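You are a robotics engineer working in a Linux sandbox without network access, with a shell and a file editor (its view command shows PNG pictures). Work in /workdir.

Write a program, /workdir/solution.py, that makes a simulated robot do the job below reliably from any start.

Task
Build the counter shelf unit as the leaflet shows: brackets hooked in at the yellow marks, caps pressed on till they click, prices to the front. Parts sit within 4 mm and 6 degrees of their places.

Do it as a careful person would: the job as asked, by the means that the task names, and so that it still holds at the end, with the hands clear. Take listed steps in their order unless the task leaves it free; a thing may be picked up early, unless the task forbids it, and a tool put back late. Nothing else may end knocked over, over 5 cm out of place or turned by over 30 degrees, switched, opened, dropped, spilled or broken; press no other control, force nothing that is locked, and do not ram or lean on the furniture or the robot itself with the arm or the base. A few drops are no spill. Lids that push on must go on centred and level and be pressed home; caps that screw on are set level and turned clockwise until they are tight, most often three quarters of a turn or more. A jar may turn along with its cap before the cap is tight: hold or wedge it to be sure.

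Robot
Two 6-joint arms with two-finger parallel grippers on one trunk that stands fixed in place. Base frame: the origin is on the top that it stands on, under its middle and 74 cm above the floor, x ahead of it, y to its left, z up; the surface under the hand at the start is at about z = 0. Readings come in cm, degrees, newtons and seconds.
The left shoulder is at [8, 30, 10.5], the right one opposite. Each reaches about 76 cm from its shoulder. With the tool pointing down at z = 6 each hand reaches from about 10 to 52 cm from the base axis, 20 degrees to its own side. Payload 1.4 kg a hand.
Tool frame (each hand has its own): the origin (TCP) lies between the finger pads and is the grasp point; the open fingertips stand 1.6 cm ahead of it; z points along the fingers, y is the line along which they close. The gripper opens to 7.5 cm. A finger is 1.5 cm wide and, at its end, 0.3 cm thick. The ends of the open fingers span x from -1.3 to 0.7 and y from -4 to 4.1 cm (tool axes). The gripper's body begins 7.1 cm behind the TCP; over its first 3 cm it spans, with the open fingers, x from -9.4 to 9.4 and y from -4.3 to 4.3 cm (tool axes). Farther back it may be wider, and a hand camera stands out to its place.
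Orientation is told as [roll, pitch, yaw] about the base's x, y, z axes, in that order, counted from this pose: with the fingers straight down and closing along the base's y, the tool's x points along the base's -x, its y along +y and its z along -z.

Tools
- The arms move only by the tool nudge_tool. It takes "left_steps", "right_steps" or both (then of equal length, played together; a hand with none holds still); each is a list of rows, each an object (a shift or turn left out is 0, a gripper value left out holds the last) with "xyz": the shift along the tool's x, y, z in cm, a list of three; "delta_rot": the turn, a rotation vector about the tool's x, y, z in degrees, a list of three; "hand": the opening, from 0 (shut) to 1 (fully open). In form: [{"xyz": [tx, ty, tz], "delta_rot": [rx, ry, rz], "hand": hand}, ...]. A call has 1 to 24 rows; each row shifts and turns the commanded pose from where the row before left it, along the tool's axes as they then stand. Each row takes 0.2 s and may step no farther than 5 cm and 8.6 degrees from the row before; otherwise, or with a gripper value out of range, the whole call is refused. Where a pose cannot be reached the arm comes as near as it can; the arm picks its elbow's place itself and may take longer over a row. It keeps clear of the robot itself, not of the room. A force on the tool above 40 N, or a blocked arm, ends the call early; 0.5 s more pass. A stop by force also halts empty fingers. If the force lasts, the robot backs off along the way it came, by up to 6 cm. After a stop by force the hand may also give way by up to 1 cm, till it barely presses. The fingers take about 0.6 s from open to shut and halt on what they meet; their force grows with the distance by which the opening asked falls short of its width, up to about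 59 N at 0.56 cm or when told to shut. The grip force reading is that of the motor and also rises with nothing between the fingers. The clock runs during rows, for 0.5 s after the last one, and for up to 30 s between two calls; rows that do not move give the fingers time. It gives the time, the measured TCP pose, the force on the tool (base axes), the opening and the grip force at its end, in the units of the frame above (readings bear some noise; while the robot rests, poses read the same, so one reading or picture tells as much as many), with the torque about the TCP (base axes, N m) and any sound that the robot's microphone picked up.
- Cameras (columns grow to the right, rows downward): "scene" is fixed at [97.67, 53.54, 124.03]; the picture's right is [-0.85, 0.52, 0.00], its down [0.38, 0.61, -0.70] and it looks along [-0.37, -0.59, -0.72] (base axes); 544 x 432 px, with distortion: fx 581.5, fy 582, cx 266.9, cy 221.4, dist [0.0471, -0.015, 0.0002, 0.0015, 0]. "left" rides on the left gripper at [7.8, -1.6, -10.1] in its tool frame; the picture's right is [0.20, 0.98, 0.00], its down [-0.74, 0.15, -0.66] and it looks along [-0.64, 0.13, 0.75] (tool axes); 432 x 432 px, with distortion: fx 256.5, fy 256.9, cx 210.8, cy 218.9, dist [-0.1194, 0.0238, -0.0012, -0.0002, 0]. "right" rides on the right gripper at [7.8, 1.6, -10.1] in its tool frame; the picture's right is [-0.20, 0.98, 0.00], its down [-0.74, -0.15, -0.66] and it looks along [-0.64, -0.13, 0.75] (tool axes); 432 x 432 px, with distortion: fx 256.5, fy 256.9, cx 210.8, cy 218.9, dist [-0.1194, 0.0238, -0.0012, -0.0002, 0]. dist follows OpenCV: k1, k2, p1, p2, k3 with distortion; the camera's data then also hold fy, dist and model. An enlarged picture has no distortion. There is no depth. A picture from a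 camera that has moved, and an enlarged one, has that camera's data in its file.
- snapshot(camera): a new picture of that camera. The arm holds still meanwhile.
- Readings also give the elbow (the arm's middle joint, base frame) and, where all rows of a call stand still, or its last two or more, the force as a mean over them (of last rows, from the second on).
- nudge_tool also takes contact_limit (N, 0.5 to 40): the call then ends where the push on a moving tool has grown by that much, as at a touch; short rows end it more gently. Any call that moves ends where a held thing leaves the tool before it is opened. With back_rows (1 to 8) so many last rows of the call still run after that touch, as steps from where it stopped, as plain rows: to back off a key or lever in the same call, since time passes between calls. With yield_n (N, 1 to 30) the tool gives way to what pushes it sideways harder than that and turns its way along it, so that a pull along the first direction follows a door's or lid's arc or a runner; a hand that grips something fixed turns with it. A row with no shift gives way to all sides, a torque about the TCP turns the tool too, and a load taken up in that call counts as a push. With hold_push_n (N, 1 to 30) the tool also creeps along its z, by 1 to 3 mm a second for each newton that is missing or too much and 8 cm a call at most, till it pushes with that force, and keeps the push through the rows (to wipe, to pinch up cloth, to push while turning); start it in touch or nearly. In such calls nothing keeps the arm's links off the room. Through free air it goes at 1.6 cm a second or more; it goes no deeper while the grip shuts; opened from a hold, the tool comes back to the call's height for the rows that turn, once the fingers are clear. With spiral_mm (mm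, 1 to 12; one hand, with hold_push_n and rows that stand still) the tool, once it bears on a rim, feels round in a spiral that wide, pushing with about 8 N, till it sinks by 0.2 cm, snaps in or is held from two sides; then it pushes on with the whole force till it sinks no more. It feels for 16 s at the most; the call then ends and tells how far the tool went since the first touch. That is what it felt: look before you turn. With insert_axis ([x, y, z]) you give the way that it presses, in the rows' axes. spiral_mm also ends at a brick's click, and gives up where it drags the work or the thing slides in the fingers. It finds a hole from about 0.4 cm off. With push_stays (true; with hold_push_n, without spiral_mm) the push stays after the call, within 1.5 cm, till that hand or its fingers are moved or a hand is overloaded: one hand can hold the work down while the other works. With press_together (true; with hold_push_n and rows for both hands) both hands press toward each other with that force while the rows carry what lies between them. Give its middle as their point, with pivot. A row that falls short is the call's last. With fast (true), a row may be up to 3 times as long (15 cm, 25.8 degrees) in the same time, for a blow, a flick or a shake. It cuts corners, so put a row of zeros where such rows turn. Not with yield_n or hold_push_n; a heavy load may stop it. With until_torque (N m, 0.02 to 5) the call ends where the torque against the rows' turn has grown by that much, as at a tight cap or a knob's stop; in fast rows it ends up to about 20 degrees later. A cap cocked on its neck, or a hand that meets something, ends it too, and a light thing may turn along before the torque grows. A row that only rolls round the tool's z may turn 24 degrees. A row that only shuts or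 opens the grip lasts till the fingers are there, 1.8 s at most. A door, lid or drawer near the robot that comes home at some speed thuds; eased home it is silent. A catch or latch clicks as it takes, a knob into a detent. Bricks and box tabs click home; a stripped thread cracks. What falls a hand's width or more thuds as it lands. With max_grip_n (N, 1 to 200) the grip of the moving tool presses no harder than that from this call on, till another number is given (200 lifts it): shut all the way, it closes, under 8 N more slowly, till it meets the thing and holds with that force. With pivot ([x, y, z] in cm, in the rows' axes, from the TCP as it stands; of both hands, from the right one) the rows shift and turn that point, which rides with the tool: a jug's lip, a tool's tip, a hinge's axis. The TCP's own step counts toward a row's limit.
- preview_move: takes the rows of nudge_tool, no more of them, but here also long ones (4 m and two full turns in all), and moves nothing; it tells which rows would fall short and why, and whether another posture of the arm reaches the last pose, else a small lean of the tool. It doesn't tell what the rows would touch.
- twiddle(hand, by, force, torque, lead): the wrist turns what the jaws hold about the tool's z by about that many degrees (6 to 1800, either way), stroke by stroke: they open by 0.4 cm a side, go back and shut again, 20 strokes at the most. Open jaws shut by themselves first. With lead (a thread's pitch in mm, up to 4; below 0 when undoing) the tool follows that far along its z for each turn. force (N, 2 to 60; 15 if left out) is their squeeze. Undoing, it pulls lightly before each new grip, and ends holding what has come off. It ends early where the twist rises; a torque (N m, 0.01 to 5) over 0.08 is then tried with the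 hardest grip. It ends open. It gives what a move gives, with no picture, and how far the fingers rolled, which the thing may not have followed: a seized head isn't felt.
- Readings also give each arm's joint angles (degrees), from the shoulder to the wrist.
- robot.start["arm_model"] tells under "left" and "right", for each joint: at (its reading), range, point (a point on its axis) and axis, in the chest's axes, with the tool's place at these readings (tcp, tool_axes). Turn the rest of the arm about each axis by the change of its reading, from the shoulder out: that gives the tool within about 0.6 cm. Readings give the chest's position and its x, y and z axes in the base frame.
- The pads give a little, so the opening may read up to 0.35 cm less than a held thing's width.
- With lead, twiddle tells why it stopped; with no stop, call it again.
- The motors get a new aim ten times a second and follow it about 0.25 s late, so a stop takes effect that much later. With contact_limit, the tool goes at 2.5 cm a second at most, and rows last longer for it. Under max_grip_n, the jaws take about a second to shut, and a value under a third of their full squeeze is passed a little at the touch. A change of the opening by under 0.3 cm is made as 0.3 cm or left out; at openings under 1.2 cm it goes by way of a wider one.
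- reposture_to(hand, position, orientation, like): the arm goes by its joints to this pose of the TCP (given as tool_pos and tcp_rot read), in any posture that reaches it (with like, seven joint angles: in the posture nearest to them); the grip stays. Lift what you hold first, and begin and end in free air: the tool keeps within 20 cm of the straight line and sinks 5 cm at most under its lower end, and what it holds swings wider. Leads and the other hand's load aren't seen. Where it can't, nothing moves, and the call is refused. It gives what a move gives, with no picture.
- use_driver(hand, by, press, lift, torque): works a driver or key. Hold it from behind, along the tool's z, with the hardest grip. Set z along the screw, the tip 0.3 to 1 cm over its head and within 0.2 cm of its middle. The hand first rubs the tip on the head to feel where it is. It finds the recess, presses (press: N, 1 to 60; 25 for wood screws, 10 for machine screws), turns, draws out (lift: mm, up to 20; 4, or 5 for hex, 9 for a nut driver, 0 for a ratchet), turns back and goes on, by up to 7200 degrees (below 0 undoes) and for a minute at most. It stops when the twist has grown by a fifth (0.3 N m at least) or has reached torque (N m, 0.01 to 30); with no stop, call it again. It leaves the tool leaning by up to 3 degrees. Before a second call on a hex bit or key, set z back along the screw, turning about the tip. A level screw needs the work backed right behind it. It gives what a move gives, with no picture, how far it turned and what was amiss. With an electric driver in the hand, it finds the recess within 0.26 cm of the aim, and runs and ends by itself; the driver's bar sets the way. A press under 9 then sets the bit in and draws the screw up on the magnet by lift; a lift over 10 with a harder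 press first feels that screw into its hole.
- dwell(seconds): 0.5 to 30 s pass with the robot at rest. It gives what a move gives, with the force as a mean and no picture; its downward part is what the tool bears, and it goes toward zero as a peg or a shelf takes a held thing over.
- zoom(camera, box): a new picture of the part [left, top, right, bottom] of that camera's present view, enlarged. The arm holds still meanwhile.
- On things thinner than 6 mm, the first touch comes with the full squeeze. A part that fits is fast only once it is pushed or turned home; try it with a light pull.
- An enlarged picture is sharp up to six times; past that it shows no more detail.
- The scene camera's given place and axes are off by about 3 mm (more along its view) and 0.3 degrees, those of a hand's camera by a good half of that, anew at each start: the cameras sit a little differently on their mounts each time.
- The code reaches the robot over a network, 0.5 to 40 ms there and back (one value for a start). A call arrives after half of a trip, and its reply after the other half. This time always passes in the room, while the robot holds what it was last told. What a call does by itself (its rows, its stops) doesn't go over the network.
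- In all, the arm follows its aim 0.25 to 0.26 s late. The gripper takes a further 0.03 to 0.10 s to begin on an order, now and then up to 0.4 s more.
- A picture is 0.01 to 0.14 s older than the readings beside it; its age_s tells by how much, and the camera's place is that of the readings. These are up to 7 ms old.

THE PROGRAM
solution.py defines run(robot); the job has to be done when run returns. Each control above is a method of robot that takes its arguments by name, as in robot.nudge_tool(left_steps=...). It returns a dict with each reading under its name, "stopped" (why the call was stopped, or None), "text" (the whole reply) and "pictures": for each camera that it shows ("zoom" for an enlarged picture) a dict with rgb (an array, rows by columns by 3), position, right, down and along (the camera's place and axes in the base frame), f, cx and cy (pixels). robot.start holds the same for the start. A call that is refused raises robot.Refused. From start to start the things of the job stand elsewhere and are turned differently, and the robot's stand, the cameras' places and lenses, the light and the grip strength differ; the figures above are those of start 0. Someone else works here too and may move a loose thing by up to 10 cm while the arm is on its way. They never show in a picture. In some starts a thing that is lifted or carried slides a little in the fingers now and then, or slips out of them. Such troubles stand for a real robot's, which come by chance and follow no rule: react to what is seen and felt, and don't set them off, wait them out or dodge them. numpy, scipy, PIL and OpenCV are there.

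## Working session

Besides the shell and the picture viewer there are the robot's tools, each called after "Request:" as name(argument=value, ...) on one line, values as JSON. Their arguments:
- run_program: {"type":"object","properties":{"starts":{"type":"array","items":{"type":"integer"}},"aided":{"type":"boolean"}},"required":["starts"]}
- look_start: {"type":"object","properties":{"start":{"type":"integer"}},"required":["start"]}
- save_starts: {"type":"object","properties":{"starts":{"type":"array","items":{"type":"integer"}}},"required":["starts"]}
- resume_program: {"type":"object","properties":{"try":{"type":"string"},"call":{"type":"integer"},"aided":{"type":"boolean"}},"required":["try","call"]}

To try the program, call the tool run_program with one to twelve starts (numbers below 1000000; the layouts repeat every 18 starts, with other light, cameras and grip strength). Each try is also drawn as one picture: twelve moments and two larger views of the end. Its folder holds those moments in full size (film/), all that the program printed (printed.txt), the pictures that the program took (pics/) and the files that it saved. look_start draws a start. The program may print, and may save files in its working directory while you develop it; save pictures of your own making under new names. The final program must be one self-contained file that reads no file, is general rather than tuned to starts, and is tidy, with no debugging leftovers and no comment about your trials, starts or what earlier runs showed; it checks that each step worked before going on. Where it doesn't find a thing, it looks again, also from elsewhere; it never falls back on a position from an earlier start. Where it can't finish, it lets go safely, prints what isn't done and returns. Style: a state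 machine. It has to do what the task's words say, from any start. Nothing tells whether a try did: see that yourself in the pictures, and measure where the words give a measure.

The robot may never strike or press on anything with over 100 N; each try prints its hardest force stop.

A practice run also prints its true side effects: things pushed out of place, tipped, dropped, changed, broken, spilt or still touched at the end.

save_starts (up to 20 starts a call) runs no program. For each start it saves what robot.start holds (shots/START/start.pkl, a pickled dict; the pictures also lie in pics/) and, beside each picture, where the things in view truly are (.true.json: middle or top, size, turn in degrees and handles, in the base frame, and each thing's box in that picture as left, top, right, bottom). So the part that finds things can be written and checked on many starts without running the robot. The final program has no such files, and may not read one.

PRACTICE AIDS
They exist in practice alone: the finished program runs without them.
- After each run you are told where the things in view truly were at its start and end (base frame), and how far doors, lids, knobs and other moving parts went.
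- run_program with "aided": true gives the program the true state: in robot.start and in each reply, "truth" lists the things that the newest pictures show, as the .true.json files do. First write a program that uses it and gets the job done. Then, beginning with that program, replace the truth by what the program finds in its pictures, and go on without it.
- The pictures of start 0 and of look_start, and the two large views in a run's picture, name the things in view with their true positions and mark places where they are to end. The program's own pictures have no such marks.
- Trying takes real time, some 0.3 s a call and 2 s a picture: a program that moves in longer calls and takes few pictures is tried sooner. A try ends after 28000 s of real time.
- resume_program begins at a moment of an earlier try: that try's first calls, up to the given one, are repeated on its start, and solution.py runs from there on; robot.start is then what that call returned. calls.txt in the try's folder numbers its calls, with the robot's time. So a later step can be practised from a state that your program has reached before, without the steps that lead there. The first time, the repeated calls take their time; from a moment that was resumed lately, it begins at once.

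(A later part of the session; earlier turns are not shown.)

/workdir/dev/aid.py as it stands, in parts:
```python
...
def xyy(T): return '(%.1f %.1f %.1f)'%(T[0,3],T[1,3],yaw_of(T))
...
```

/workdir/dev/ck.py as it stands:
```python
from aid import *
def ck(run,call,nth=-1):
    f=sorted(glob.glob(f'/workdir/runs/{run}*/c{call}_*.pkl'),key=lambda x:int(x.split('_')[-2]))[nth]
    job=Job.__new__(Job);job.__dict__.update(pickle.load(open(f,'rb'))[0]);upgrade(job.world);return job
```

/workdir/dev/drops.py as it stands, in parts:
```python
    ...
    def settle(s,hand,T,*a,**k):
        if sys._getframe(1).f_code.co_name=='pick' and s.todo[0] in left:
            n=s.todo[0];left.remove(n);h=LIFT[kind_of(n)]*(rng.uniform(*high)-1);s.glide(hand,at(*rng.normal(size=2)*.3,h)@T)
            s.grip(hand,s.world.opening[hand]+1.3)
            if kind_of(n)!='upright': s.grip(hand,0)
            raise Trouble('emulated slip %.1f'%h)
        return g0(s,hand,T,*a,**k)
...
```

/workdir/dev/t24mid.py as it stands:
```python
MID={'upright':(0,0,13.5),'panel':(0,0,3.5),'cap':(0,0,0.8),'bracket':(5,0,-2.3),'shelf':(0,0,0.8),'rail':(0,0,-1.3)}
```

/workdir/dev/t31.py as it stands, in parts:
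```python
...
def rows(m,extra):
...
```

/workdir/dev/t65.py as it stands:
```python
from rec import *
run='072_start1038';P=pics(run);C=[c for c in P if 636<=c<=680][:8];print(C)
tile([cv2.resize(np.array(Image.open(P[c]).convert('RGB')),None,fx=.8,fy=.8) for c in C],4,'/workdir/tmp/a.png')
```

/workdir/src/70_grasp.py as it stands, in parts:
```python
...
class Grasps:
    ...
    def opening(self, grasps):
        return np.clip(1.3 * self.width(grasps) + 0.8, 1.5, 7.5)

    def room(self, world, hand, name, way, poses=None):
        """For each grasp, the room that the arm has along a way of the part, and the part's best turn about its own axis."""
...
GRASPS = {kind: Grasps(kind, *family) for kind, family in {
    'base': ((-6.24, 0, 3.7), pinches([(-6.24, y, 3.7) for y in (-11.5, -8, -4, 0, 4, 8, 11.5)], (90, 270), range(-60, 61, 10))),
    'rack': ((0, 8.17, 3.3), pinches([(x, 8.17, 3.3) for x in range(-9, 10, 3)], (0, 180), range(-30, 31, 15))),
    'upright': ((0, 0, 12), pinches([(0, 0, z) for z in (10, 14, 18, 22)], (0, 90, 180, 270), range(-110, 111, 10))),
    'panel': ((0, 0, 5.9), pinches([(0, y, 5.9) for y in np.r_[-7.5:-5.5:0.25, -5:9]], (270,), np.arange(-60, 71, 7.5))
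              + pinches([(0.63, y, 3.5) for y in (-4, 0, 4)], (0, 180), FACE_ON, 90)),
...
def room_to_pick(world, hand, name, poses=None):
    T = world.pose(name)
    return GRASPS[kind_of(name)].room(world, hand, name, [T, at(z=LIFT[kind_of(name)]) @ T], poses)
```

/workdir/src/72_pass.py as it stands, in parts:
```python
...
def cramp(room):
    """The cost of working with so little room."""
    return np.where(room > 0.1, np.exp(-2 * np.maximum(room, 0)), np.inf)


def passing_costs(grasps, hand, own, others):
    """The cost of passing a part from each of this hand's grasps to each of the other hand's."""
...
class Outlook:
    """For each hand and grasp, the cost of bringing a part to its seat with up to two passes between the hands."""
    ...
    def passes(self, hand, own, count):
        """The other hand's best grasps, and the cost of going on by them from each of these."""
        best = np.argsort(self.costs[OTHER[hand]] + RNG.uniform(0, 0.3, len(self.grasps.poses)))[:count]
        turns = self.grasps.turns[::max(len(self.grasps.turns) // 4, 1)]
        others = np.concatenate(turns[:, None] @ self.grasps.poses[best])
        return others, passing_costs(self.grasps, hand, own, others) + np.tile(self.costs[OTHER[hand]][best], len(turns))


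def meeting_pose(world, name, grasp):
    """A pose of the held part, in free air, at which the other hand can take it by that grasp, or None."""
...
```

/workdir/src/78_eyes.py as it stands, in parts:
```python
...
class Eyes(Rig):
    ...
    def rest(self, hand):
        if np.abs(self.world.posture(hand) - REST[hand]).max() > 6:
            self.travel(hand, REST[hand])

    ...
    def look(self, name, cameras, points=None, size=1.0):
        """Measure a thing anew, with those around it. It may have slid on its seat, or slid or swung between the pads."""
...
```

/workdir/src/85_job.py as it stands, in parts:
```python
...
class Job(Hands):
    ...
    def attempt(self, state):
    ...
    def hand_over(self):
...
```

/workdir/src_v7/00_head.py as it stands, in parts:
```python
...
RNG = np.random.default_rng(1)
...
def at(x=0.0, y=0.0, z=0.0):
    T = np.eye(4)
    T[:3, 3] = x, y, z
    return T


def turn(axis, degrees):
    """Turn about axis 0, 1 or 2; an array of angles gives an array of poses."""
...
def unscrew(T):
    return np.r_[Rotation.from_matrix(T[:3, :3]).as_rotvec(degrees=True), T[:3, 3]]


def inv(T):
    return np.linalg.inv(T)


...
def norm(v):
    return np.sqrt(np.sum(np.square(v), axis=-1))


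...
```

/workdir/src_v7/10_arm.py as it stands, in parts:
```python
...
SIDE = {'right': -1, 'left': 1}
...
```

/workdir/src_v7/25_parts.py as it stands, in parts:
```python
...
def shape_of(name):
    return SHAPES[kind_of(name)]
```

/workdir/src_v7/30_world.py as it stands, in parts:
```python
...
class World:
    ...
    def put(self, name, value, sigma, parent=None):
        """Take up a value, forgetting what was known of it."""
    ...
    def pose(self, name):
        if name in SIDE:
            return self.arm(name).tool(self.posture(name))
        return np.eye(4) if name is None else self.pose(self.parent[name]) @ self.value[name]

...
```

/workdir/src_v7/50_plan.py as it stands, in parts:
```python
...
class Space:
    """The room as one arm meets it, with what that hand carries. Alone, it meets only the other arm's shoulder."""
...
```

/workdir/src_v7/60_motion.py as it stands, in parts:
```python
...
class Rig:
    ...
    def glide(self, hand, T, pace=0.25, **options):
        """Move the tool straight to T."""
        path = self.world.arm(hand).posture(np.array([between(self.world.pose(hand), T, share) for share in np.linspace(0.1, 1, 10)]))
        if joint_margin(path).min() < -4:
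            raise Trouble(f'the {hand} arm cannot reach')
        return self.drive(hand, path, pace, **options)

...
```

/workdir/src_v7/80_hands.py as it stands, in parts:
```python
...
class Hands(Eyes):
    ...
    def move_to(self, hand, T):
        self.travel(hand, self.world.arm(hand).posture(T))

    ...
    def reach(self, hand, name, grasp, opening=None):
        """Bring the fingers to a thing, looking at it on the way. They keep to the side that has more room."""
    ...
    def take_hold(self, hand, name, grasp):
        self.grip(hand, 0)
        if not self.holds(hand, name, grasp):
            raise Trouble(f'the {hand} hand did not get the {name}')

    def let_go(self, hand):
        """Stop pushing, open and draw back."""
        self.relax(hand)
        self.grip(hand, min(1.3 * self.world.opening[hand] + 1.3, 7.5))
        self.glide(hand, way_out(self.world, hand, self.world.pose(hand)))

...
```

```bash
cd /workdir && cat > dev/t67.py <<'E'
from rec import *
from ck import ck
job=ck('072_start1038',638);w=job.world;n='cap 1';G=GRASPS['cap'];m=shape_of(n).middle;print(G.rows[:,5],G.flaw.round(2))
w.put(n,w.pose(n)@at(*m)@turn(1,180)@at(*-m),np.zeros(6));t=time.time()
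o=Outlook(w,n,50);print(time.time()-t)
for h in SIDE:
    r,T=room_to_pick(w,h,n);c=cramp(r)+o.costs[h];k=c.argmin();print(h,G.rows[k],r[k],o.costs[h][-8:])
g=T[k]@G.poses[k];w.put(n,inv(g),np.zeros(6),h);w.opening[h]=2.9
gs,c=o.passes(h,g[None],200)
for k in np.argsort(c[0])[:6]:
    M=meeting_pose(w,n,gs[k]);print(c[0,k].round(2),unscrew(inv(g)@gs[k]).round(),None if M is None else M[:3,3].round())
E
python dev/t67.py; cat >> dev/drops.py <<'E'
def capflip(job):
    w=job.world;G=GRASPS['cap'];job.todo[:]=['cap 1','cap 2']
    for n,tip in(('cap 1',180),('cap 2',90)):
        if job.todo[0]!=n: break
        h='right';r,T=room_to_pick(w,h,n);k=(cramp(r)+G.flaw-(tip==90)*.01*np.abs(G.rows[:,5])).argmin();g=T[k]@G.poses[k];job.rest('left');job.reach(h,n,g);job.take_hold(h,n,g);job.origin=w.pose(n)
        w.put(n,inv(g),np.zeros(6),h);job.glide(h,at(z=4)@w.pose(h),.15,shake=1.)
        if tip==180:
            job.look(n,[h,'scene']);P=np.concatenate(G.turns[:,None]@G.poses[G.rows[:,5]>100]);c=passing_costs(G,h,inv(w.value[n])[None],P)[0]
            for k in np.argsort(c)[:12]:
                m=meeting_pose(w,n,P[k])
                if m is not None: break
            job.meeting=m,P[k];job.hand_over();job.rest(h);h='left';job.look(n,[h,'scene'])
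        S=np.array([at(*RNG.uniform((15,-25),(42,25)),1.7 if tip==90 else 1.3)@turn(2,RNG.uniform(0,360))@turn(1,tip)@turn(2,RNG.uniform(0,360))@at(z=-.7)@inv(w.value[n]) for _ in range(3000)])
        ways=np.stack([at(z=4)@S,S],1);k=(Space(w,h,ignore=[n]).room(ways)+Space(w,h,floor=-5).room(ways,6)).argmax()
        job.move_to(h,ways[k,0]);job.settle(h,ways[k,0]);job.glide(h,ways[k,1]);w.put(n,at(*w.pose(n)[:2,3]+RNG.normal(size=2)),np.zeros(6));job.let_go(h)
        job.stage='pick';state=job.recover;rest=job.todo[1:];job.todo[:]=[n]
        while state and job.todo:
            print('==',job.robot.n,state.__name__,job.todo[:1]);state=job.attempt(state)
        job.todo+=rest
    print('LEFT',job.todo)
E
./sol "quiet=True,fits=False,moves=False,stop=lambda j,s:s=='clear_way',last=capflip" "from drops import capflip"
```

```text
[-45. -40. -35. -30. -25. -20. -15. -10.  -5.   0.   5.  10.  15.  20.  25.  30.  35.  40.  45.  50.  55.  60. 135. 150. 165. 180. 195. 210. 225. 240.] [0.02 0.02 0.02 0.02 0.01 0.01 0.01 0.   0.   0.   0.   0.   0.01 0.01 0.01 0.02 0.02 0.02 0.02 0.02 0.03 0.03 0.07 0.08 0.08 0.09 0.1  0.11 0.11 0.12]
0.8162310123443604
right [  0.    0.    0.5   0.    0.  180. ] 0.8615102217392275 [0.56 0.51 0.49 0.48 0.48 0.49 0.5  0.52]
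left [  0.    0.    0.5   0.    0.  180. ] 0.8657710421200224 [0.58 0.52 0.49 0.48 0.49 0.49 0.5  0.52]
0.45 [-115.   89.   48.    0.   -1.    2.] [ 33. -21.  16.]
0.45 [-119.   91.   43.    0.   -0.    2.] [ 27. -14.  18.]
0.46 [ 80. 104. -41.  -0.   1.   2.] [31. -6. 18.]
0.46 [ 82. 107. -38.  -0.   1.   2.] [33.  1. 24.]
0.46 [ 85. 111. -35.  -0.   1.   2.] [ 31. -23.  16.]
0.47 [-112.   86.   52.    0.   -1.    2.] [34. -1. 16.]
```

Request:
run_program(starts=[1027,1029,1033,1035,1036,1039], aided=true)

```text
start 1027: the program ran to its end; ended at 977 s after 451 calls; force stops 0; side effects: none; picture: runs/073_start1027/film.png
truly, at the start (base frame, cm): shelf unit base middle [25.8, -36.4, 2.6], turned -1.0 degrees; slotted upright middle [43.5, -2.3, 13.9], turned 91.0 degrees; slotted upright middle [33.5, -2.4, 13.9], turned 91.0 degrees; back panel middle [41.7, -19.4, 3.9], turned -179.0 degrees; back panel middle [41.7, -16.1, 3.9], turned -179.0 degrees; back panel middle [41.6, -12.8, 3.9], turned -179.0 degrees; shelf bracket middle [50.0, -48.5, 3.5], turned 88.0 degrees; shelf bracket middle [50.1, -44.3, 3.5], turned 88.0 degrees; small shelf middle [41.5, -71.7, 2.3], turned 180.0 degrees; price rail middle [41.6, -9.5, 1.7], turned -179.0 degrees; shelf bracket middle [50.3, -40.1, 3.5], turned 88.0 degrees; shelf bracket middle [50.4, -35.9, 3.5], turned 88.0 degrees; small shelf middle [41.5, -59.3, 2.3], turned -180.0 degrees; price rail middle [41.6, -6.3, 1.7], turned -179.0 degrees; post cap middle [52.6, -30.4, 1.3], turned 88.0 degrees; post cap middle [48.8, -25.7, 1.3], turned 88.0 degrees
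truly, at the end (base frame, cm): shelf unit base middle [25.8, -36.4, 2.6], turned -1.0 degrees; slotted upright middle [43.5, -2.3, 13.9], turned 91.0 degrees; slotted upright middle [33.5, -2.4, 13.9], turned 91.0 degrees; back panel middle [41.7, -19.4, 3.9], turned -179.0 degrees; back panel middle [41.7, -16.1, 3.9], turned -179.0 degrees; back panel middle [41.6, -12.8, 3.9], turned -179.0 degrees; shelf bracket middle [50.0, -48.5, 3.5], turned 88.0 degrees; shelf bracket middle [50.1, -44.3, 3.5], turned 88.0 degrees; small shelf middle [41.5, -71.7, 2.3], turned 180.0 degrees; price rail middle [41.6, -9.5, 1.7], turned -179.0 degrees; shelf bracket middle [50.3, -40.1, 3.5], turned 88.0 degrees; shelf bracket middle [50.4, -35.9, 3.5], turned 88.0 degrees; small shelf middle [41.5, -59.3, 2.3], turned -180.0 degrees; price rail middle [41.6, -6.3, 1.7], turned -179.0 degrees; post cap middle [20.1, 14.6, 0.8], turned -31.0 degrees; post cap middle [48.8, -25.7, 1.3], turned 88.0 degrees

start 1029: the program ran to its end; ended at 1240 s after 540 calls; force stops 0; side effects: none; picture: runs/073_start1029/film.png
truly, at the start (base frame, cm): shelf unit base middle [22.8, -41.5, 2.6], turned 90.0 degrees; slotted upright middle [33.5, -6.8, 13.9], turned 90.0 degrees; slotted upright middle [23.5, -6.8, 13.9], turned 90.0 degrees; back panel middle [31.5, -23.9, 3.9], turned 180.0 degrees; back panel middle [31.5, -20.6, 3.9], turned 180.0 degrees; back panel middle [31.5, -17.3, 3.9], turned 180.0 degrees; shelf bracket middle [40.9, -53.2, 3.5], turned 90.0 degrees; shelf bracket middle [40.9, -49.0, 3.5], turned 90.0 degrees; small shelf middle [31.5, -76.7, 2.3], turned 180.0 degrees; price rail middle [31.5, -14.0, 1.7], turned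 -180.0 degrees; shelf bracket middle [40.9, -44.8, 3.5], turned 90.0 degrees; shelf bracket middle [40.9, -40.6, 3.5], turned 90.0 degrees; small shelf middle [31.5, -64.3, 2.3], turned -180.0 degrees; price rail middle [31.5, -10.8, 1.7], turned -180.0 degrees; post cap middle [34.8, -35.4, 1.3], turned -147.0 degrees; post cap middle [40.7, -29.4, 1.3], turned 137.0 degrees
truly, at the end (base frame, cm): shelf unit base middle [22.8, -41.5, 2.6], turned 90.0 degrees; slotted upright middle [33.5, -6.8, 13.9], turned 90.0 degrees; slotted upright middle [23.5, -6.8, 13.9], turned 90.0 degrees; back panel middle [31.5, -23.9, 3.9], turned 180.0 degrees; back panel middle [31.5, -20.6, 3.9], turned 180.0 degrees; back panel middle [31.5, -17.3, 3.9], turned 180.0 degrees; shelf bracket middle [41.0, -53.2, 3.5], turned 90.0 degrees; shelf bracket middle [41.0, -49.0, 3.5], turned 90.0 degrees; small shelf middle [31.5, -76.7, 2.3], turned 180.0 degrees; price rail middle [31.5, -14.0, 1.7], turned -180.0 degrees; shelf bracket middle [41.0, -44.8, 3.5], turned 90.0 degrees; shelf bracket middle [41.0, -40.6, 3.5], turned 90.0 degrees; small shelf middle [31.5, -64.3, 2.3], turned -180.0 degrees; price rail middle [31.5, -10.8, 1.7], turned -180.0 degrees; post cap middle [34.8, -35.4, 1.3], turned -147.0 degrees; post cap middle [16.1, -9.0, 0.8], turned 29.0 degrees

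start 1033: the program ran to its end; ended at 1421 s after 588 calls; force stops 0; side effects: none; picture: runs/073_start1033/film.png
truly, at the start (base frame, cm): shelf unit base middle [27.8, -31.5, 2.6], turned 90.0 degrees; slotted upright middle [36.1, 3.4, 13.9], turned 92.0 degrees; slotted upright middle [26.1, 3.1, 13.9], turned 92.0 degrees; back panel middle [34.5, -13.8, 3.9], turned -178.0 degrees; back panel middle [34.5, -10.5, 3.9], turned -178.0 degrees; back panel middle [34.4, -7.2, 3.9], turned -178.0 degrees; shelf bracket middle [45.0, -43.2, 3.5], turned 87.0 degrees; shelf bracket middle [45.2, -39.0, 3.5], turned 87.0 degrees; small shelf middle [36.5, -66.7, 2.3], turned 180.0 degrees; price rail middle [34.3, -3.9, 1.7], turned -178.0 degrees; shelf bracket middle [45.4, -34.8, 3.5], turned 87.0 degrees; shelf bracket middle [45.6, -30.6, 3.5], turned 87.0 degrees; small shelf middle [36.5, -54.3, 2.3], turned -180.0 degrees; price rail middle [34.2, -0.7, 1.7], turned -178.0 degrees; post cap middle [47.8, -25.1, 1.3], turned 87.0 degrees; post cap middle [44.0, -20.4, 1.3], turned 87.0 degrees
truly, at the end (base frame, cm): shelf unit base middle [27.8, -31.5, 2.6], turned 90.0 degrees; slotted upright middle [39.0, 23.1, 13.9], turned 123.0 degrees; slotted upright middle [30.7, 17.6, 13.9], turned 123.0 degrees; back panel middle [46.7, 7.8, 3.9], turned -147.0 degrees; back panel middle [44.9, 10.5, 3.9], turned -147.0 degrees; back panel middle [43.0, 13.4, 3.9], turned -147.0 degrees; shelf bracket middle [45.0, -43.4, 3.5], turned 88.0 degrees; shelf bracket middle [45.2, -39.2, 3.5], turned 88.0 degrees; small shelf middle [36.5, -66.7, 2.3], turned 180.0 degrees; price rail middle [41.3, 16.0, 1.7], turned -147.0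 degrees; shelf bracket middle [45.3, -35.0, 3.5], turned 88.0 degrees; shelf bracket middle [45.5, -30.8, 3.5], turned 88.0 degrees; small shelf middle [36.5, -54.3, 2.3], turned -180.0 degrees; price rail middle [39.5, 18.6, 1.7], turned -147.0 degrees; post cap middle [15.0, -9.9, 0.8], turned -131.0 degrees; post cap middle [43.8, -20.6, 1.3], turned 88.0 degrees

start 1035: the program ran to its end; ended at 478 s after 297 calls; force stops 0; side effects: none; picture: runs/073_start1035/film.png
truly, at the start (base frame, cm): shelf unit base middle [27.8, -21.5, 2.6], turned 90.0 degrees; slotted upright middle [38.5, 13.2, 13.9], turned 90.0 degrees; slotted upright middle [28.5, 13.2, 13.9], turned 90.0 degrees; back panel middle [36.5, -3.9, 3.9], turned 180.0 degrees; back panel middle [36.5, -0.6, 3.9], turned 180.0 degrees; back panel middle [36.5, 2.7, 3.9], turned 180.0 degrees; shelf bracket middle [45.9, -33.2, 3.5], turned 90.0 degrees; shelf bracket middle [45.9, -29.0, 3.5], turned 90.0 degrees; small shelf middle [36.5, -56.7, 2.3], turned 180.0 degrees; price rail middle [36.5, 6.0, 1.7], turned -180.0 degrees; shelf bracket middle [45.9, -24.8, 3.5], turned 90.0 degrees; shelf bracket middle [45.9, -20.6, 3.5], turned 90.0 degrees; small shelf middle [36.5, -44.3, 2.3], turned -180.0 degrees; price rail middle [36.5, 9.2, 1.7], turned -180.0 degrees; post cap middle [41.4, -15.5, 1.3], turned -101.0 degrees; post cap middle [43.9, -10.5, 1.3], turned 90.0 degrees
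truly, at the end (base frame, cm): shelf unit base middle [27.8, -21.5, 2.6], turned 90.0 degrees; slotted upright middle [38.5, 13.2, 13.9], turned 90.0 degrees; slotted upright middle [28.5, 13.2, 13.9], turned 90.0 degrees; back panel middle [36.5, -3.9, 3.9], turned 180.0 degrees; back panel middle [36.5, -0.6, 3.9], turned 180.0 degrees; back panel middle [36.5, 2.4, 3.9], turned 180.0 degrees; shelf bracket middle [45.9, -33.2, 3.5], turned 90.0 degrees; shelf bracket middle [45.9, -29.0, 3.5], turned 90.0 degrees; small shelf middle [36.5, -56.7, 2.3], turned 180.0 degrees; price rail middle [36.5, 6.0, 1.7], turned -180.0 degrees; shelf bracket middle [45.9, -24.8, 3.5], turned 90.0 degrees; shelf bracket middle [45.9, -20.6, 3.5], turned 90.0 degrees; small shelf middle [36.5, -44.3, 2.3], turned -180.0 degrees; price rail middle [36.5, 9.2, 1.7], turned -180.0 degrees; post cap middle [41.4, -15.5, 1.3], turned -101.0 degrees; post cap middle [49.5, -6.8, 1.6], turned -73.0 degrees

start 1036: the program ran to its end; ended at 1291 s after 538 calls; force stops 0; side effects: none; picture: runs/073_start1036/film.png
truly, at the start (base frame, cm): shelf unit base middle [27.4, -31.0, 2.6], turned 92.0 degrees; slotted upright middle [38.5, 3.2, 13.9], turned 90.0 degrees; slotted upright middle [28.5, 3.2, 13.9], turned 90.0 degrees; back panel middle [36.5, -13.9, 3.9], turned 180.0 degrees; back panel middle [36.5, -10.6, 3.9], turned 180.0 degrees; back panel middle [36.5, -7.3, 3.9], turned 180.0 degrees; shelf bracket middle [45.9, -43.2, 3.5], turned 90.0 degrees; shelf bracket middle [45.9, -39.0, 3.5], turned 90.0 degrees; small shelf middle [36.5, -66.7, 2.3], turned 180.0 degrees; price rail middle [36.5, -4.0, 1.7], turned -180.0 degrees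; shelf bracket middle [45.9, -34.8, 3.5], turned 90.0 degrees; shelf bracket middle [45.9, -30.6, 3.5], turned 90.0 degrees; small shelf middle [36.5, -54.3, 2.3], turned -180.0 degrees; price rail middle [36.5, -0.8, 1.7], turned -180.0 degrees; post cap middle [46.9, -26.2, 1.3], turned 56.0 degrees; post cap middle [43.9, -20.5, 1.3], turned 90.0 degrees
truly, at the end (base frame, cm): shelf unit base middle [27.4, -31.4, 2.6], turned 93.0 degrees; slotted upright middle [22.4, 5.0, 13.9], turned 97.0 degrees; slotted upright middle [12.5, 3.7, 13.9], turned 97.0 degrees; back panel middle [22.3, -12.0, 3.9], turned -173.0 degrees; back panel middle [21.9, -8.7, 3.9], turned -173.0 degrees; back panel middle [21.6, -6.0, 3.9], turned -173.0 degrees; shelf bracket middle [45.9, -43.2, 3.5], turned 90.0 degrees; shelf bracket middle [46.0, -39.0, 3.5], turned 90.0 degrees; small shelf middle [36.5, -66.7, 2.3], turned 180.0 degrees; price rail middle [21.2, -2.4, 1.7], turned -173.0 degrees; shelf bracket middle [45.9, -34.8, 3.5], turned 90.0 degrees; shelf bracket middle [45.9, -30.6, 3.5], turned 90.0 degrees; small shelf middle [36.5, -54.3, 2.3], turned -180.0 degrees; price rail middle [20.8, 0.7, 1.7], turned -173.0 degrees; post cap middle [46.9, -26.2, 1.3], turned 56.0 degrees; post cap middle [38.1, -39.1, 1.0], turned -2.0 degrees

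start 1039: the program ran to its end; ended at 1329 s after 595 calls; force stops 0; side effects: none; picture: runs/073_start1039/film.png
truly, at the start (base frame, cm): shelf unit base middle [27.8, -36.5, 2.6], turned 90.0 degrees; slotted upright middle [38.3, -2.2, 13.9], turned 90.0 degrees; slotted upright middle [28.3, -2.2, 13.9], turned 90.0 degrees; back panel middle [36.4, -19.3, 3.9], turned -180.0 degrees; back panel middle [36.4, -16.0, 3.9], turned -180.0 degrees; back panel middle [36.4, -12.7, 3.9], turned -180.0 degrees; shelf bracket middle [45.9, -48.2, 3.5], turned 90.0 degrees; shelf bracket middle [45.9, -44.0, 3.5], turned 90.0 degrees; small shelf middle [36.5, -71.7, 2.3], turned 180.0 degrees; price rail middle [36.3, -9.4, 1.7], turned -180.0 degrees; shelf bracket middle [45.9, -39.8, 3.5], turned 90.0 degrees; shelf bracket middle [45.9, -35.6, 3.5], turned 90.0 degrees; small shelf middle [36.5, -59.3, 2.3], turned -180.0 degrees; price rail middle [36.3, -6.2, 1.7], turned -180.0 degrees; post cap middle [48.3, -30.8, 1.3], turned 168.0 degrees; post cap middle [43.9, -25.5, 1.3], turned 90.0 degrees
truly, at the end (base frame, cm): shelf unit base middle [27.8, -36.6, 2.6], turned 90.0 degrees; slotted upright middle [12.6, -1.3, 13.9], turned 123.0 degrees; slotted upright middle [4.1, -6.7, 13.9], turned 123.0 degrees; back panel middle [20.3, -17.0, 3.9], turned -147.0 degrees; back panel middle [18.7, -14.1, 3.9], turned -147.0 degrees; back panel middle [16.7, -11.4, 3.9], turned -147.0 degrees; shelf bracket middle [46.0, -48.4, 3.5], turned 92.0 degrees; shelf bracket middle [46.0, -44.1, 3.5], turned 89.0 degrees; small shelf middle [36.5, -71.7, 2.3], turned 180.0 degrees; price rail middle [14.8, -8.4, 1.7], turned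 -147.0 degrees; shelf bracket middle [46.0, -39.9, 3.5], turned 90.0 degrees; shelf bracket middle [46.0, -35.7, 3.5], turned 90.0 degrees; small shelf middle [36.5, -59.3, 2.3], turned -180.0 degrees; price rail middle [13.1, -5.7, 1.7], turned -147.0 degrees; post cap middle [37.8, -43.5, 0.8], turned -142.0 degrees; post cap middle [43.9, -25.6, 1.3], turned 90.0 degrees
```

```bash
cd /workdir && ./build; for s in 1027 1029 1033 1035 1036 1039; do echo "--- $s"; sed -n '/^END/,$p' runs/073_start$s/log.txt | tail -n +2 | grep -v "^    w0\|^    adv" | sed 's/^== \([0-9]*\) \([a-z_]*\).*/[\1 \2]/' | cut -c1-130 | head -44 | tr '\n' ' ' | sed 's/  */ /g'; echo; done
```

```text
2190 solution.py
--- 1027
 reach right cap 1 [0. 0. 1. 0. 0. 0.] [ 4. 51. 56. 71. 0. -56.] grip 79 right 2.84 55.4 reach left cap 1 [ 0. 0. 0.5 0. 0. 225. ] [-20. -19. 123. -11. 41. -91.] grip 95 left 2.84 54.4 [107 recover] search 112 scene cap 1 98 NONE Truth 112 cap 1 in None off by [-1. -0.1 0. ] at [21.4, -12.3, 0.8] tilt 180 Find 118 cap 1 True 64 [ 21.7 -11.9 0.5] tilt 155 Truth 118 cap 1 in None off by [ 0.3 0.4 -0.3] at [21.4, -12.3, 0.8] tilt 180 [118 pick] reach left cap 1 [ 0. 0. 0.5 0. 0. 165. ] [-73. 45. 67. 63. 3. 33.] pick: the cap 1 is not where it was thought to be [127 recover] Find 137 cap 1 True 97 [ 21.5 -12.4 0.9] tilt 178 [137 pick] reach left cap 1 [ 0. 0. 0.5 0. 0. 180. ] [ -66. 38. 77. 65. 0. -113.] grip 149 left 2.87 54.8 [150 bring] [152 hand_over] reach right cap 1 [ 0. 0. 1. 0. 0. 40.] [ 1. -12. 96. 35. -48. 92.] grip 165 right 3.33 55.0 hand_over: the right hand did not get the cap 1 [165 recover] [167 bring] [169 hand_over] reach right cap 1 [ 0. 0. 1. 0. 0. 45.] [ 29. -33. 134. 12. -35. 90.] grip 184 right 3.2 55.3 [186 bring] [188 offer] Truth 198 upright 2 in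 rack off by [-9.9 -0.2 -0.1] at [43.5, -2.3, 13.9] tilt 0 [205 enter] [210 seat] sea 211 F10.0 part -2.04 -1.16 -3.29 | -5.4 8.1 0.6 sea 214 F18.0 part -3.77 -2.25 -5.72 | -9.8 15.5 1.1 sea 219 F23.0 part -4.87 -3.17 -6.68 | -12.7 19.4 1.6 sea 225 F28.0 part -6.27 -4.00 -7.98 | -15.8 24.4 1.9 sea 233 F33.0 part -6.44 -4.07 -8.16 | -16.1 24.9 1.9 sea 234 F0.0 part 0.24 -0.35 -0.40 | -0.1 0.4 0.0 seat: the cap 1 is not home [237 recover] [239 bring] [241 offer] [257 enter] [263 seat] 
--- 1029
 reach right cap 1 [0. 0. 1. 0. 0. 0.] [-3. 29. 93. 59. 0. 30.] grip 81 right 2.85 50.7 reach left cap 1 [ 0. 0. 0.5 0. 0. 225. ] [-34. -4. 99. 29. 56. -85.] grip 95 left 2.85 51.0 [108 recover] search 113 scene cap 1 99 96 (38.5 6.5 -159.5) Find 119 cap 1 True 98 [38.5 6.7 0.9] tilt 179 [119 pick] reach left cap 1 [ 0. 0. 0.5 0. 0. 180. ] [-38. 40. 74. 65. 1. 16.] grip 133 left 2.86 51.2 [134 bring] [136 hand_over] reach right cap 1 [ 0. 0. 1. 0. 0. 40.] [ 5. -28. 124. 13. -53. 87.] grip 148 right 2.83 50.8 [150 bring] [152 offer] Truth 161 upright 2 in rack off by [-10. 0.1 0. ] at [33.5, -6.8, 13.9] tilt 0 offer: the right arm cannot reach [161 recover] [161 bring] [163 offer] [182 enter] [189 seat] sea 190 F10.0 part -1.49 0.79 -1.88 | 2.2 6.9 0.7 sea 192 F18.0 part -1.84 0.87 -3.17 | 3.2 10.1 0.9 sea 195 F23.0 part -1.82 1.00 -3.88 | 3.7 12.1 0.9 sea 199 F28.0 part -1.96 1.17 -4.75 | 4.3 14.2 1.0 sea 203 F33.0 part -1.97 1.18 -4.70 | 4.5 13.8 1.0 sea 204 F0.0 part -0.32 0.12 -0.07 | 0.1 0.1 0.3 seat: the cap 1 is not home [207 recover] [209 bring] [211 offer] [232 enter] [238 seat] sea 239 F10.0 part -1.58 1.50 -2.38 | 4.9 7.0 1.4 sea 242 F18.0 part -1.71 1.84 -3.66 | 6.6 9.9 1.5 sea 246 F23.0 part -1.60 1.82 -4.30 | 7.8 11.2 1.6 sea 250 F28.0 part -1.57 1.87 -4.89 | 8.6 12.5 1.9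 sea 254 F33.0 part -1.68 1.90 -4.97 | 8.6 12.6 1.8 sea 255 F0.0 part -0.20 -0.26 -0.33 | 0.0 0.5 -0.1 seat: the cap 1 is not home [258 recover] [260 bring] 
--- 1033
 reach right cap 1 [0. 0. 1. 0. 0. 0.] [ 11. 41. 72. 66. -2. -49.] Truth 75 cap 1 in None off by [ 0.2 0.3 -0.4] at [47.8, -25.1, 1.3] tilt 0 grip 79 right 2.82 60.1 reach left cap 1 [ 0. 0. 0.5 0. 0. 195. ] [-30. -24. 99. 39. 44. -72.] grip 95 left 2.72 59.8 [108 recover] Truth 111 cap 1 in None off by [ 1.3 -0.5 0. ] at [40.1, 17.2, 0.8] tilt 180 Find 118 cap 1 True 93 [40. 17.3 0.7] tilt 178 [118 pick] reach left cap 1 [ 0. 0. 0.5 0. 0. 180. ] [-18. 31. 90. 58. 2. -11.] grip 130 left 2.88 59.7 [131 bring] [133 hand_over] reach right cap 1 [ 0. 0. 1. 0. 0. -45.] [ 21. -5. 100. 14. -45. 89.] grip 145 right 2.82 60.2 [147 bring] [149 offer] Truth 158 upright 2 in rack off by [-10. -0.2 -0.1] at [36.1, 3.4, 13.9] tilt 0 offer: the right arm cannot reach [158 recover] [158 bring] [160 offer] Truth 169 panel 3 in rack off by [ 0.8 0.5 -0. ] at [34.5, -13.8, 3.9] tilt 0 Truth 177 upright 2 in rack off by [-9.9 0.4 -0.1] at [36.1, 3.4, 13.9] tilt 0 Truth 181 upright 2 in rack off by [-10. 1.4 -0.1] at [36.1, 3.4, 13.9] tilt 0 Truth 181 panel 3 in rack off by [-0.7 1.4 -0. ] at [34.5, -13.8, 3.9] tilt 0 Truth 181 panel 2 in rack off by [-0.6 1.4 -0. ] at [34.5, -10.5, 3.9] tilt 0 Truth 181 panel 1 in rack off by [-0.4 1.3 -0. ] at [34.4, -7.2, 3.9] tilt 0 Truth 181 rail 1 in rack off by [-0.2 1.4 -0. ] at [34.3, -3.9, 1.7] tilt 0 Truth 181 rail 2 in rack off by [-0. 1.5 -0. ] at [34.2, -0.7, 1.7] tilt 0 [185 enter] [191 seat] sea 192 F10.0 part -1.69 -0.67 -3.15 | -5.2 8.2 1.6 sea 195 F18.0 part -3.44 -1.74 -5.18 | -9.4 14.7 2.6 sea 200 F23.0 part -4.59 -2.36 -6.18 | -11.5 18.7 3.3 sea 206 F28.0 part -5.87 -3.07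 -7.29 | -14.0 23.1 3.7 sea 213 F33.0 part -6.14 -3.39 -7.51 | -14.6 24.3 4.0 sea 214 F0.0 part 0.33 -0.18 0.05 | -0.0 0.2 -0.2 seat: the cap 1 is not home [217 recover] [219 bring] Truth 221 cap 1 in right off by [0.4 0.5 0.3] at [25.3, -23.5, 27.6] tilt 3 [221 offer] Truth 231 upright 2 in rack off by [-9.4 4.4 -0.1] at [35.6, 0.8, 13.9] tilt 0 
--- 1035
 reach right cap 1 [0. 0. 1. 0. 0. 0.] [ 21. 35. 84. 63. -2. 107.] grip 81 right 2.88 56.8 reach left cap 1 [ 0. 0. 0.5 0. 0. 195. ] [-35. -42. 132. -11. 55. 90.] grip 99 left 2.88 57.0 [110 recover] search 116 scene cap 1 95 92 (16.6 7.2 -118.6) Find 122 cap 1 True 94 [16.3 7. 0.8] tilt 178 [122 pick] reach right cap 1 [ 0. 0. 0.5 0. 0. 180. ] [68. 27. 95. 59. -0. 94.] grip 136 right 2.88 57.3 [137 bring] [139 hand_over] reach left cap 1 [ 0. 0. 1. 0. 0. -25.] [-14. -18. 111. 13. 55. -55.] grip 154 left 2.88 56.8 [156 bring] [158 offer] Truth 167 upright 2 in rack off by [-9.9 0. -0.1] at [38.5, 13.2, 13.9] tilt 0 offer: the left arm cannot reach [167 recover] [167 bring] [169 offer] offer: the cap 1 has shifted in the hand [178 recover] [180 bring] [182 hand_over] reach right cap 1 [ 0. 0. 0.5 0. 0. 195. ] [ 23. 15. 95. -40. -61. -20.] grip 197 right 2.76 57.0 [199 bring] [201 hand_over] reach left cap 1 [ 0. 0. 1. 0. 0. 45.] [-33. -48. 143. -45. 10. -36.] Truth 210 upright 2 in rack off by [-9.8 0.9 -0.2] at [38.5, 13.2, 13.9] tilt 0 Truth 210 panel 3 in rack off by [ 0.8 1.1 -0. ] at [36.5, -3.9, 3.9] tilt 0 Truth 210 panel 2 in rack off by [ 0.7 1.1 -0. ] at [36.5, -0.6, 3.9] tilt 0 Truth 210 panel 1 in rack off by [ 0.6 1.1 -0. ] at [36.5, 2.7, 3.9] tilt 0 Truth 210 rail 1 in rack off by [ 0.5 1.2 -0.1] at [36.5, 6.0, 1.7] tilt 0 Truth 210 rail 2 in rack off by [ 0.5 1.2 -0. ] at [36.5, 9.2, 1.7] tilt 0 grip 219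 left 2.84 56.9 [221 bring] [223 offer] Truth 232 upright 2 in rack off by [-9.9 -0.1 -0.2] at [38.5, 13.2, 13.9] tilt 0 offer: the cap 1 has shifted in the hand [232 recover] [232 bring] [234 hand_over] 
--- 1036
 reach right cap 1 [0. 0. 1. 0. 0. 0.] [ 8. 24. 100. 55. -1. 107.] grip 79 right 2.83 58.2 reach left cap 1 [ 0. 0. 0.5 0. 0. 225. ] [-19. -24. 124. 9. 49. -92.] grip 95 left 2.83 58.1 [108 recover] search 113 scene cap 1 94 94 (38.1 17.0 -139.1) Find 119 cap 1 True 91 [38. 16.9 1. ] tilt 180 [119 pick] reach left cap 1 [ 0. 0. 0.5 0. 0. 180. ] [-26. 30. 92. 61. -0. 37.] grip 129 left 2.9 57.8 [130 bring] [132 hand_over] reach right cap 1 [ 0. 0. 1. 0. 0. -45.] [ 40. 22. 94. -56. -14. 98.] grip 149 right 2.83 57.9 [151 bring] [153 offer] Truth 162 upright 2 in rack off by [-10. -0. -0.1] at [38.5, 3.2, 13.9] tilt 0 [168 enter] [174 seat] sea 175 F10.0 part -0.33 -1.43 -2.91 | -6.0 4.6 -1.2 sea 177 F18.0 part -0.28 -2.83 -5.12 | -11.8 8.0 -2.3 sea 181 F23.0 part -0.78 -3.64 -6.49 | -15.3 10.5 -2.1 sea 186 F28.0 part -0.68 -4.51 -7.66 | -18.0 11.7 -2.3 sea 192 F33.0 part -0.66 -5.04 -8.31 | -20.0 12.7 -2.7 sea 193 F0.0 part 0.04 -0.13 -0.15 | -0.4 -0.4 0.2 seat: the cap 1 is not home [196 recover] [198 bring] [200 offer] offer: the right arm cannot reach [209 recover] [209 bring] [211 offer] Truth 220 upright 2 in rack off by [-6.6 2.4 -0.2] at [35.3, 1.2, 14.0] tilt 5 Truth 220 panel 3 in rack off by [ 1.9 2. -0. ] at [35.0, -15.4, 3.9] tilt 3 Truth 220 panel 2 in rack off by [ 2.3 -1.3 -0. ] at [34.6, -8.8, 3.9] tilt 4 Truth 220 rail 1 in rack off by [ 2.4 1.8 -0. ] at [34.5, -5.3, 1.7] tilt 0 [225 enter] [231 seat] sea 232 F10.0 part -2.32 -0.14 -3.63 | -3.2 9.8 2.3 sea 235 F18.0 part -4.17 -0.48 -6.19 | -5.8 18.0 3.4 sea 240 F23.0 part -5.60 -0.66 -7.64 | -7.0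 23.4 4.4 sea 247 F28.0 part -6.05 -0.85 -8.00 | -7.6 24.9 4.3 sea 254 F33.0 part -6.05 -0.84 -7.90 | -7.4 24.6 4.6 
--- 1039
 reach right cap 1 [0. 0. 1. 0. 0. 0.] [ 4. 41. 74. 65. -1. -58.] grip 83 right 2.84 55.0 reach left cap 1 [ 0. 0. 0.5 0. 0. 195. ] [-47. -50. 148. -34. 40. 39.] grip 102 left 2.81 54.0 [120 recover] search 125 scene cap 1 97 87 (38.1 12.0 106.6) Find 132 cap 1 True 93 [38. 12. 1.] tilt 178 [132 pick] reach left cap 1 [ 0. 0. 0.5 0. 0. 180. ] [-34. 30. 91. 55. -1. 26.] grip 144 left 2.88 54.9 [145 bring] [147 hand_over] reach right cap 1 [ 0. 0. 1. 0. 0. 40.] [ 48. -37. 124. 14. -15. 84.] grip 160 right 2.84 55.0 [162 bring] [164 offer] Truth 173 upright 2 in rack off by [-10.1 0. -0.1] at [38.3, -2.2, 13.9] tilt 0 [181 enter] [187 seat] sea 188 F10.0 part -2.03 -0.78 -2.70 | -3.5 8.1 0.2 sea 191 F18.0 part -4.18 -1.75 -5.35 | -7.3 16.6 0.7 sea 196 F23.0 part -5.42 -2.23 -6.36 | -9.2 21.1 0.9 sea 202 F28.0 part -6.74 -2.92 -7.19 | -11.3 25.4 0.8 sea 210 F33.0 part -6.95 -3.16 -7.57 | -11.6 26.1 1.1 sea 211 F0.0 part 0.06 -0.17 -0.07 | 0.3 0.2 -0.1 seat: the cap 1 is not home [214 recover] [216 bring] Truth 218 upright 2 in rack off by [-9.6 0.7 -0.1] at [38.3, -2.2, 13.9] tilt 0 Truth 218 panel 3 in rack off by [ 0.7 0.8 -0. ] at [36.4, -19.3, 3.9] tilt 0 Truth 218 panel 2 in rack off by [ 0.6 0.8 -0. ] at [36.4, -16.0, 3.9] tilt 0 Truth 218 panel 1 in rack off by [ 0.5 0.8 -0. ] at [36.4, -12.7, 3.9] tilt 0 Truth 218 rail 1 in rack off by [ 0.6 0.9 -0. ] at [36.3, -9.4, 1.7] tilt 0 Truth 218 rail 2 in rack off by [ 0.6 0.9 -0. ] at [36.3, -6.2, 1.7] tilt 0 [218 offer] Truth 231 upright 2 in rack off by [-9.4 0. -0.1] at [37.7, -2.2, 13.9] tilt 3 Truth 231 bracket 4 in tray off by [0.9 0.5 0. ] at [45.9, -48.2, 3.5] tilt 0 Truth 231 bracket 3 in tray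 off by [ 0.8 0.5 -0. ] at [45.9, -44.0, 3.5] tilt 0 Truth 231 bracket 2 in tray off by [ 0.8 0.5 -0. ] at [45.9, -39.8, 3.5] tilt 0 Truth 231 bracket 1 in tray off by [ 0.7 0.5 -0. ] at [45.9, -35.6, 3.5] tilt 0 [235 enter] [241 seat] sea 242 F10.0 part -2.03 0.00 -2.49 | -0.5 8.1 0.6 sea 245 F18.0 part -4.23 0.09 -4.45 | -0.7 16.5 1.2 
```

```bash
cd /workdir && python - <<'E'
import glob,re,numpy as np,collections
R=collections.defaultdict(list)
for f in glob.glob('/workdir/runs/07[2]_*/log.txt')+glob.glob('/workdir/runs/06[79]_*/log.txt'):
    for l in open(f):
        if l.startswith('=='): k=l.split("['")[-1].split()[0]
        m=re.match(r'\s+sea \d+ F([\d.]+) part (\S+) (\S+) (\S+)',l)
        if m and float(m[1])>0: R[k,float(m[1])].append(np.linalg.norm([float(x) for x in m.groups()[1:]]))
for k in sorted(R): print(k,len(R[k]),np.percentile(R[k],[50,90,100]).round(2))
E
cat > dev/t68.py <<'E'
from rec import *
from ck import ck
for s in(1034,1070,1031,1028,1030,1032):
    f=sorted(glob.glob(f'/workdir/runs/072_start{s}/c*_finish.pkl'))[-1];job=ck(f'072_start{s}',int(f.split('/c')[-1].split('_')[0]));w=job.world
    print(s,xyy(job.rack_home),xyy(w.pose('rack')),norm((job.rack_home-w.pose('rack'))[:3,3]).round(2),xyy(w.pose('base')),job.visits['return_rack'],len(glob.glob(f'/workdir/runs/072_start{s}/c*_backup.pkl')))
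E
python dev/t68.py
```

```text
('bracket', 3.0) 93 [0.09 0.19 0.25]
('bracket', 6.0) 93 [0.16 0.26 0.38]
('cap', 10.0) 50 [0.18 0.27 0.32]
('cap', 18.0) 50 [0.49 0.61 0.7 ]
('cap', 23.0) 15 [0.67 0.82 1.06]
('panel', 2.0) 83 [0.1  0.19 0.53]
('rail', 4.0) 41 [0.11 0.18 0.19]
('rail', 8.0) 41 [0.11 0.18 0.29]
('shelf', 2.0) 43 [0.13 0.21 0.29]
('upright', 4.0) 55 [0.17 0.28 0.43]
('upright', 8.0) 54 [0.35 0.54 0.84]
1034 (29.3 -10.6 -1.4) (33.7 -11.0 -6.2) 4.38 (13.7 0.3 -5.9) 2 4
1070 (29.2 -10.6 -1.3) (33.3 -11.2 -8.0) 4.15 (13.6 -0.2 -8.0) 2 3
1031 (30.9 -14.9 -0.2) (35.4 -15.1 -2.0) 4.49 (14.8 -0.1 -1.4) 2 2
1028 (36.6 -0.1 0.0) (39.1 -0.2 -2.1) 2.48 (18.0 -0.4 -2.2) 2 2
1030 (36.5 -5.2 0.1) (39.3 -5.2 -1.5) 2.78 (18.3 -0.8 -2.1) 2 2
1032 (31.6 -9.9 -0.1) (35.4 -10.2 -0.8) 3.82 (14.5 -0.3 -0.7) 2 2
```

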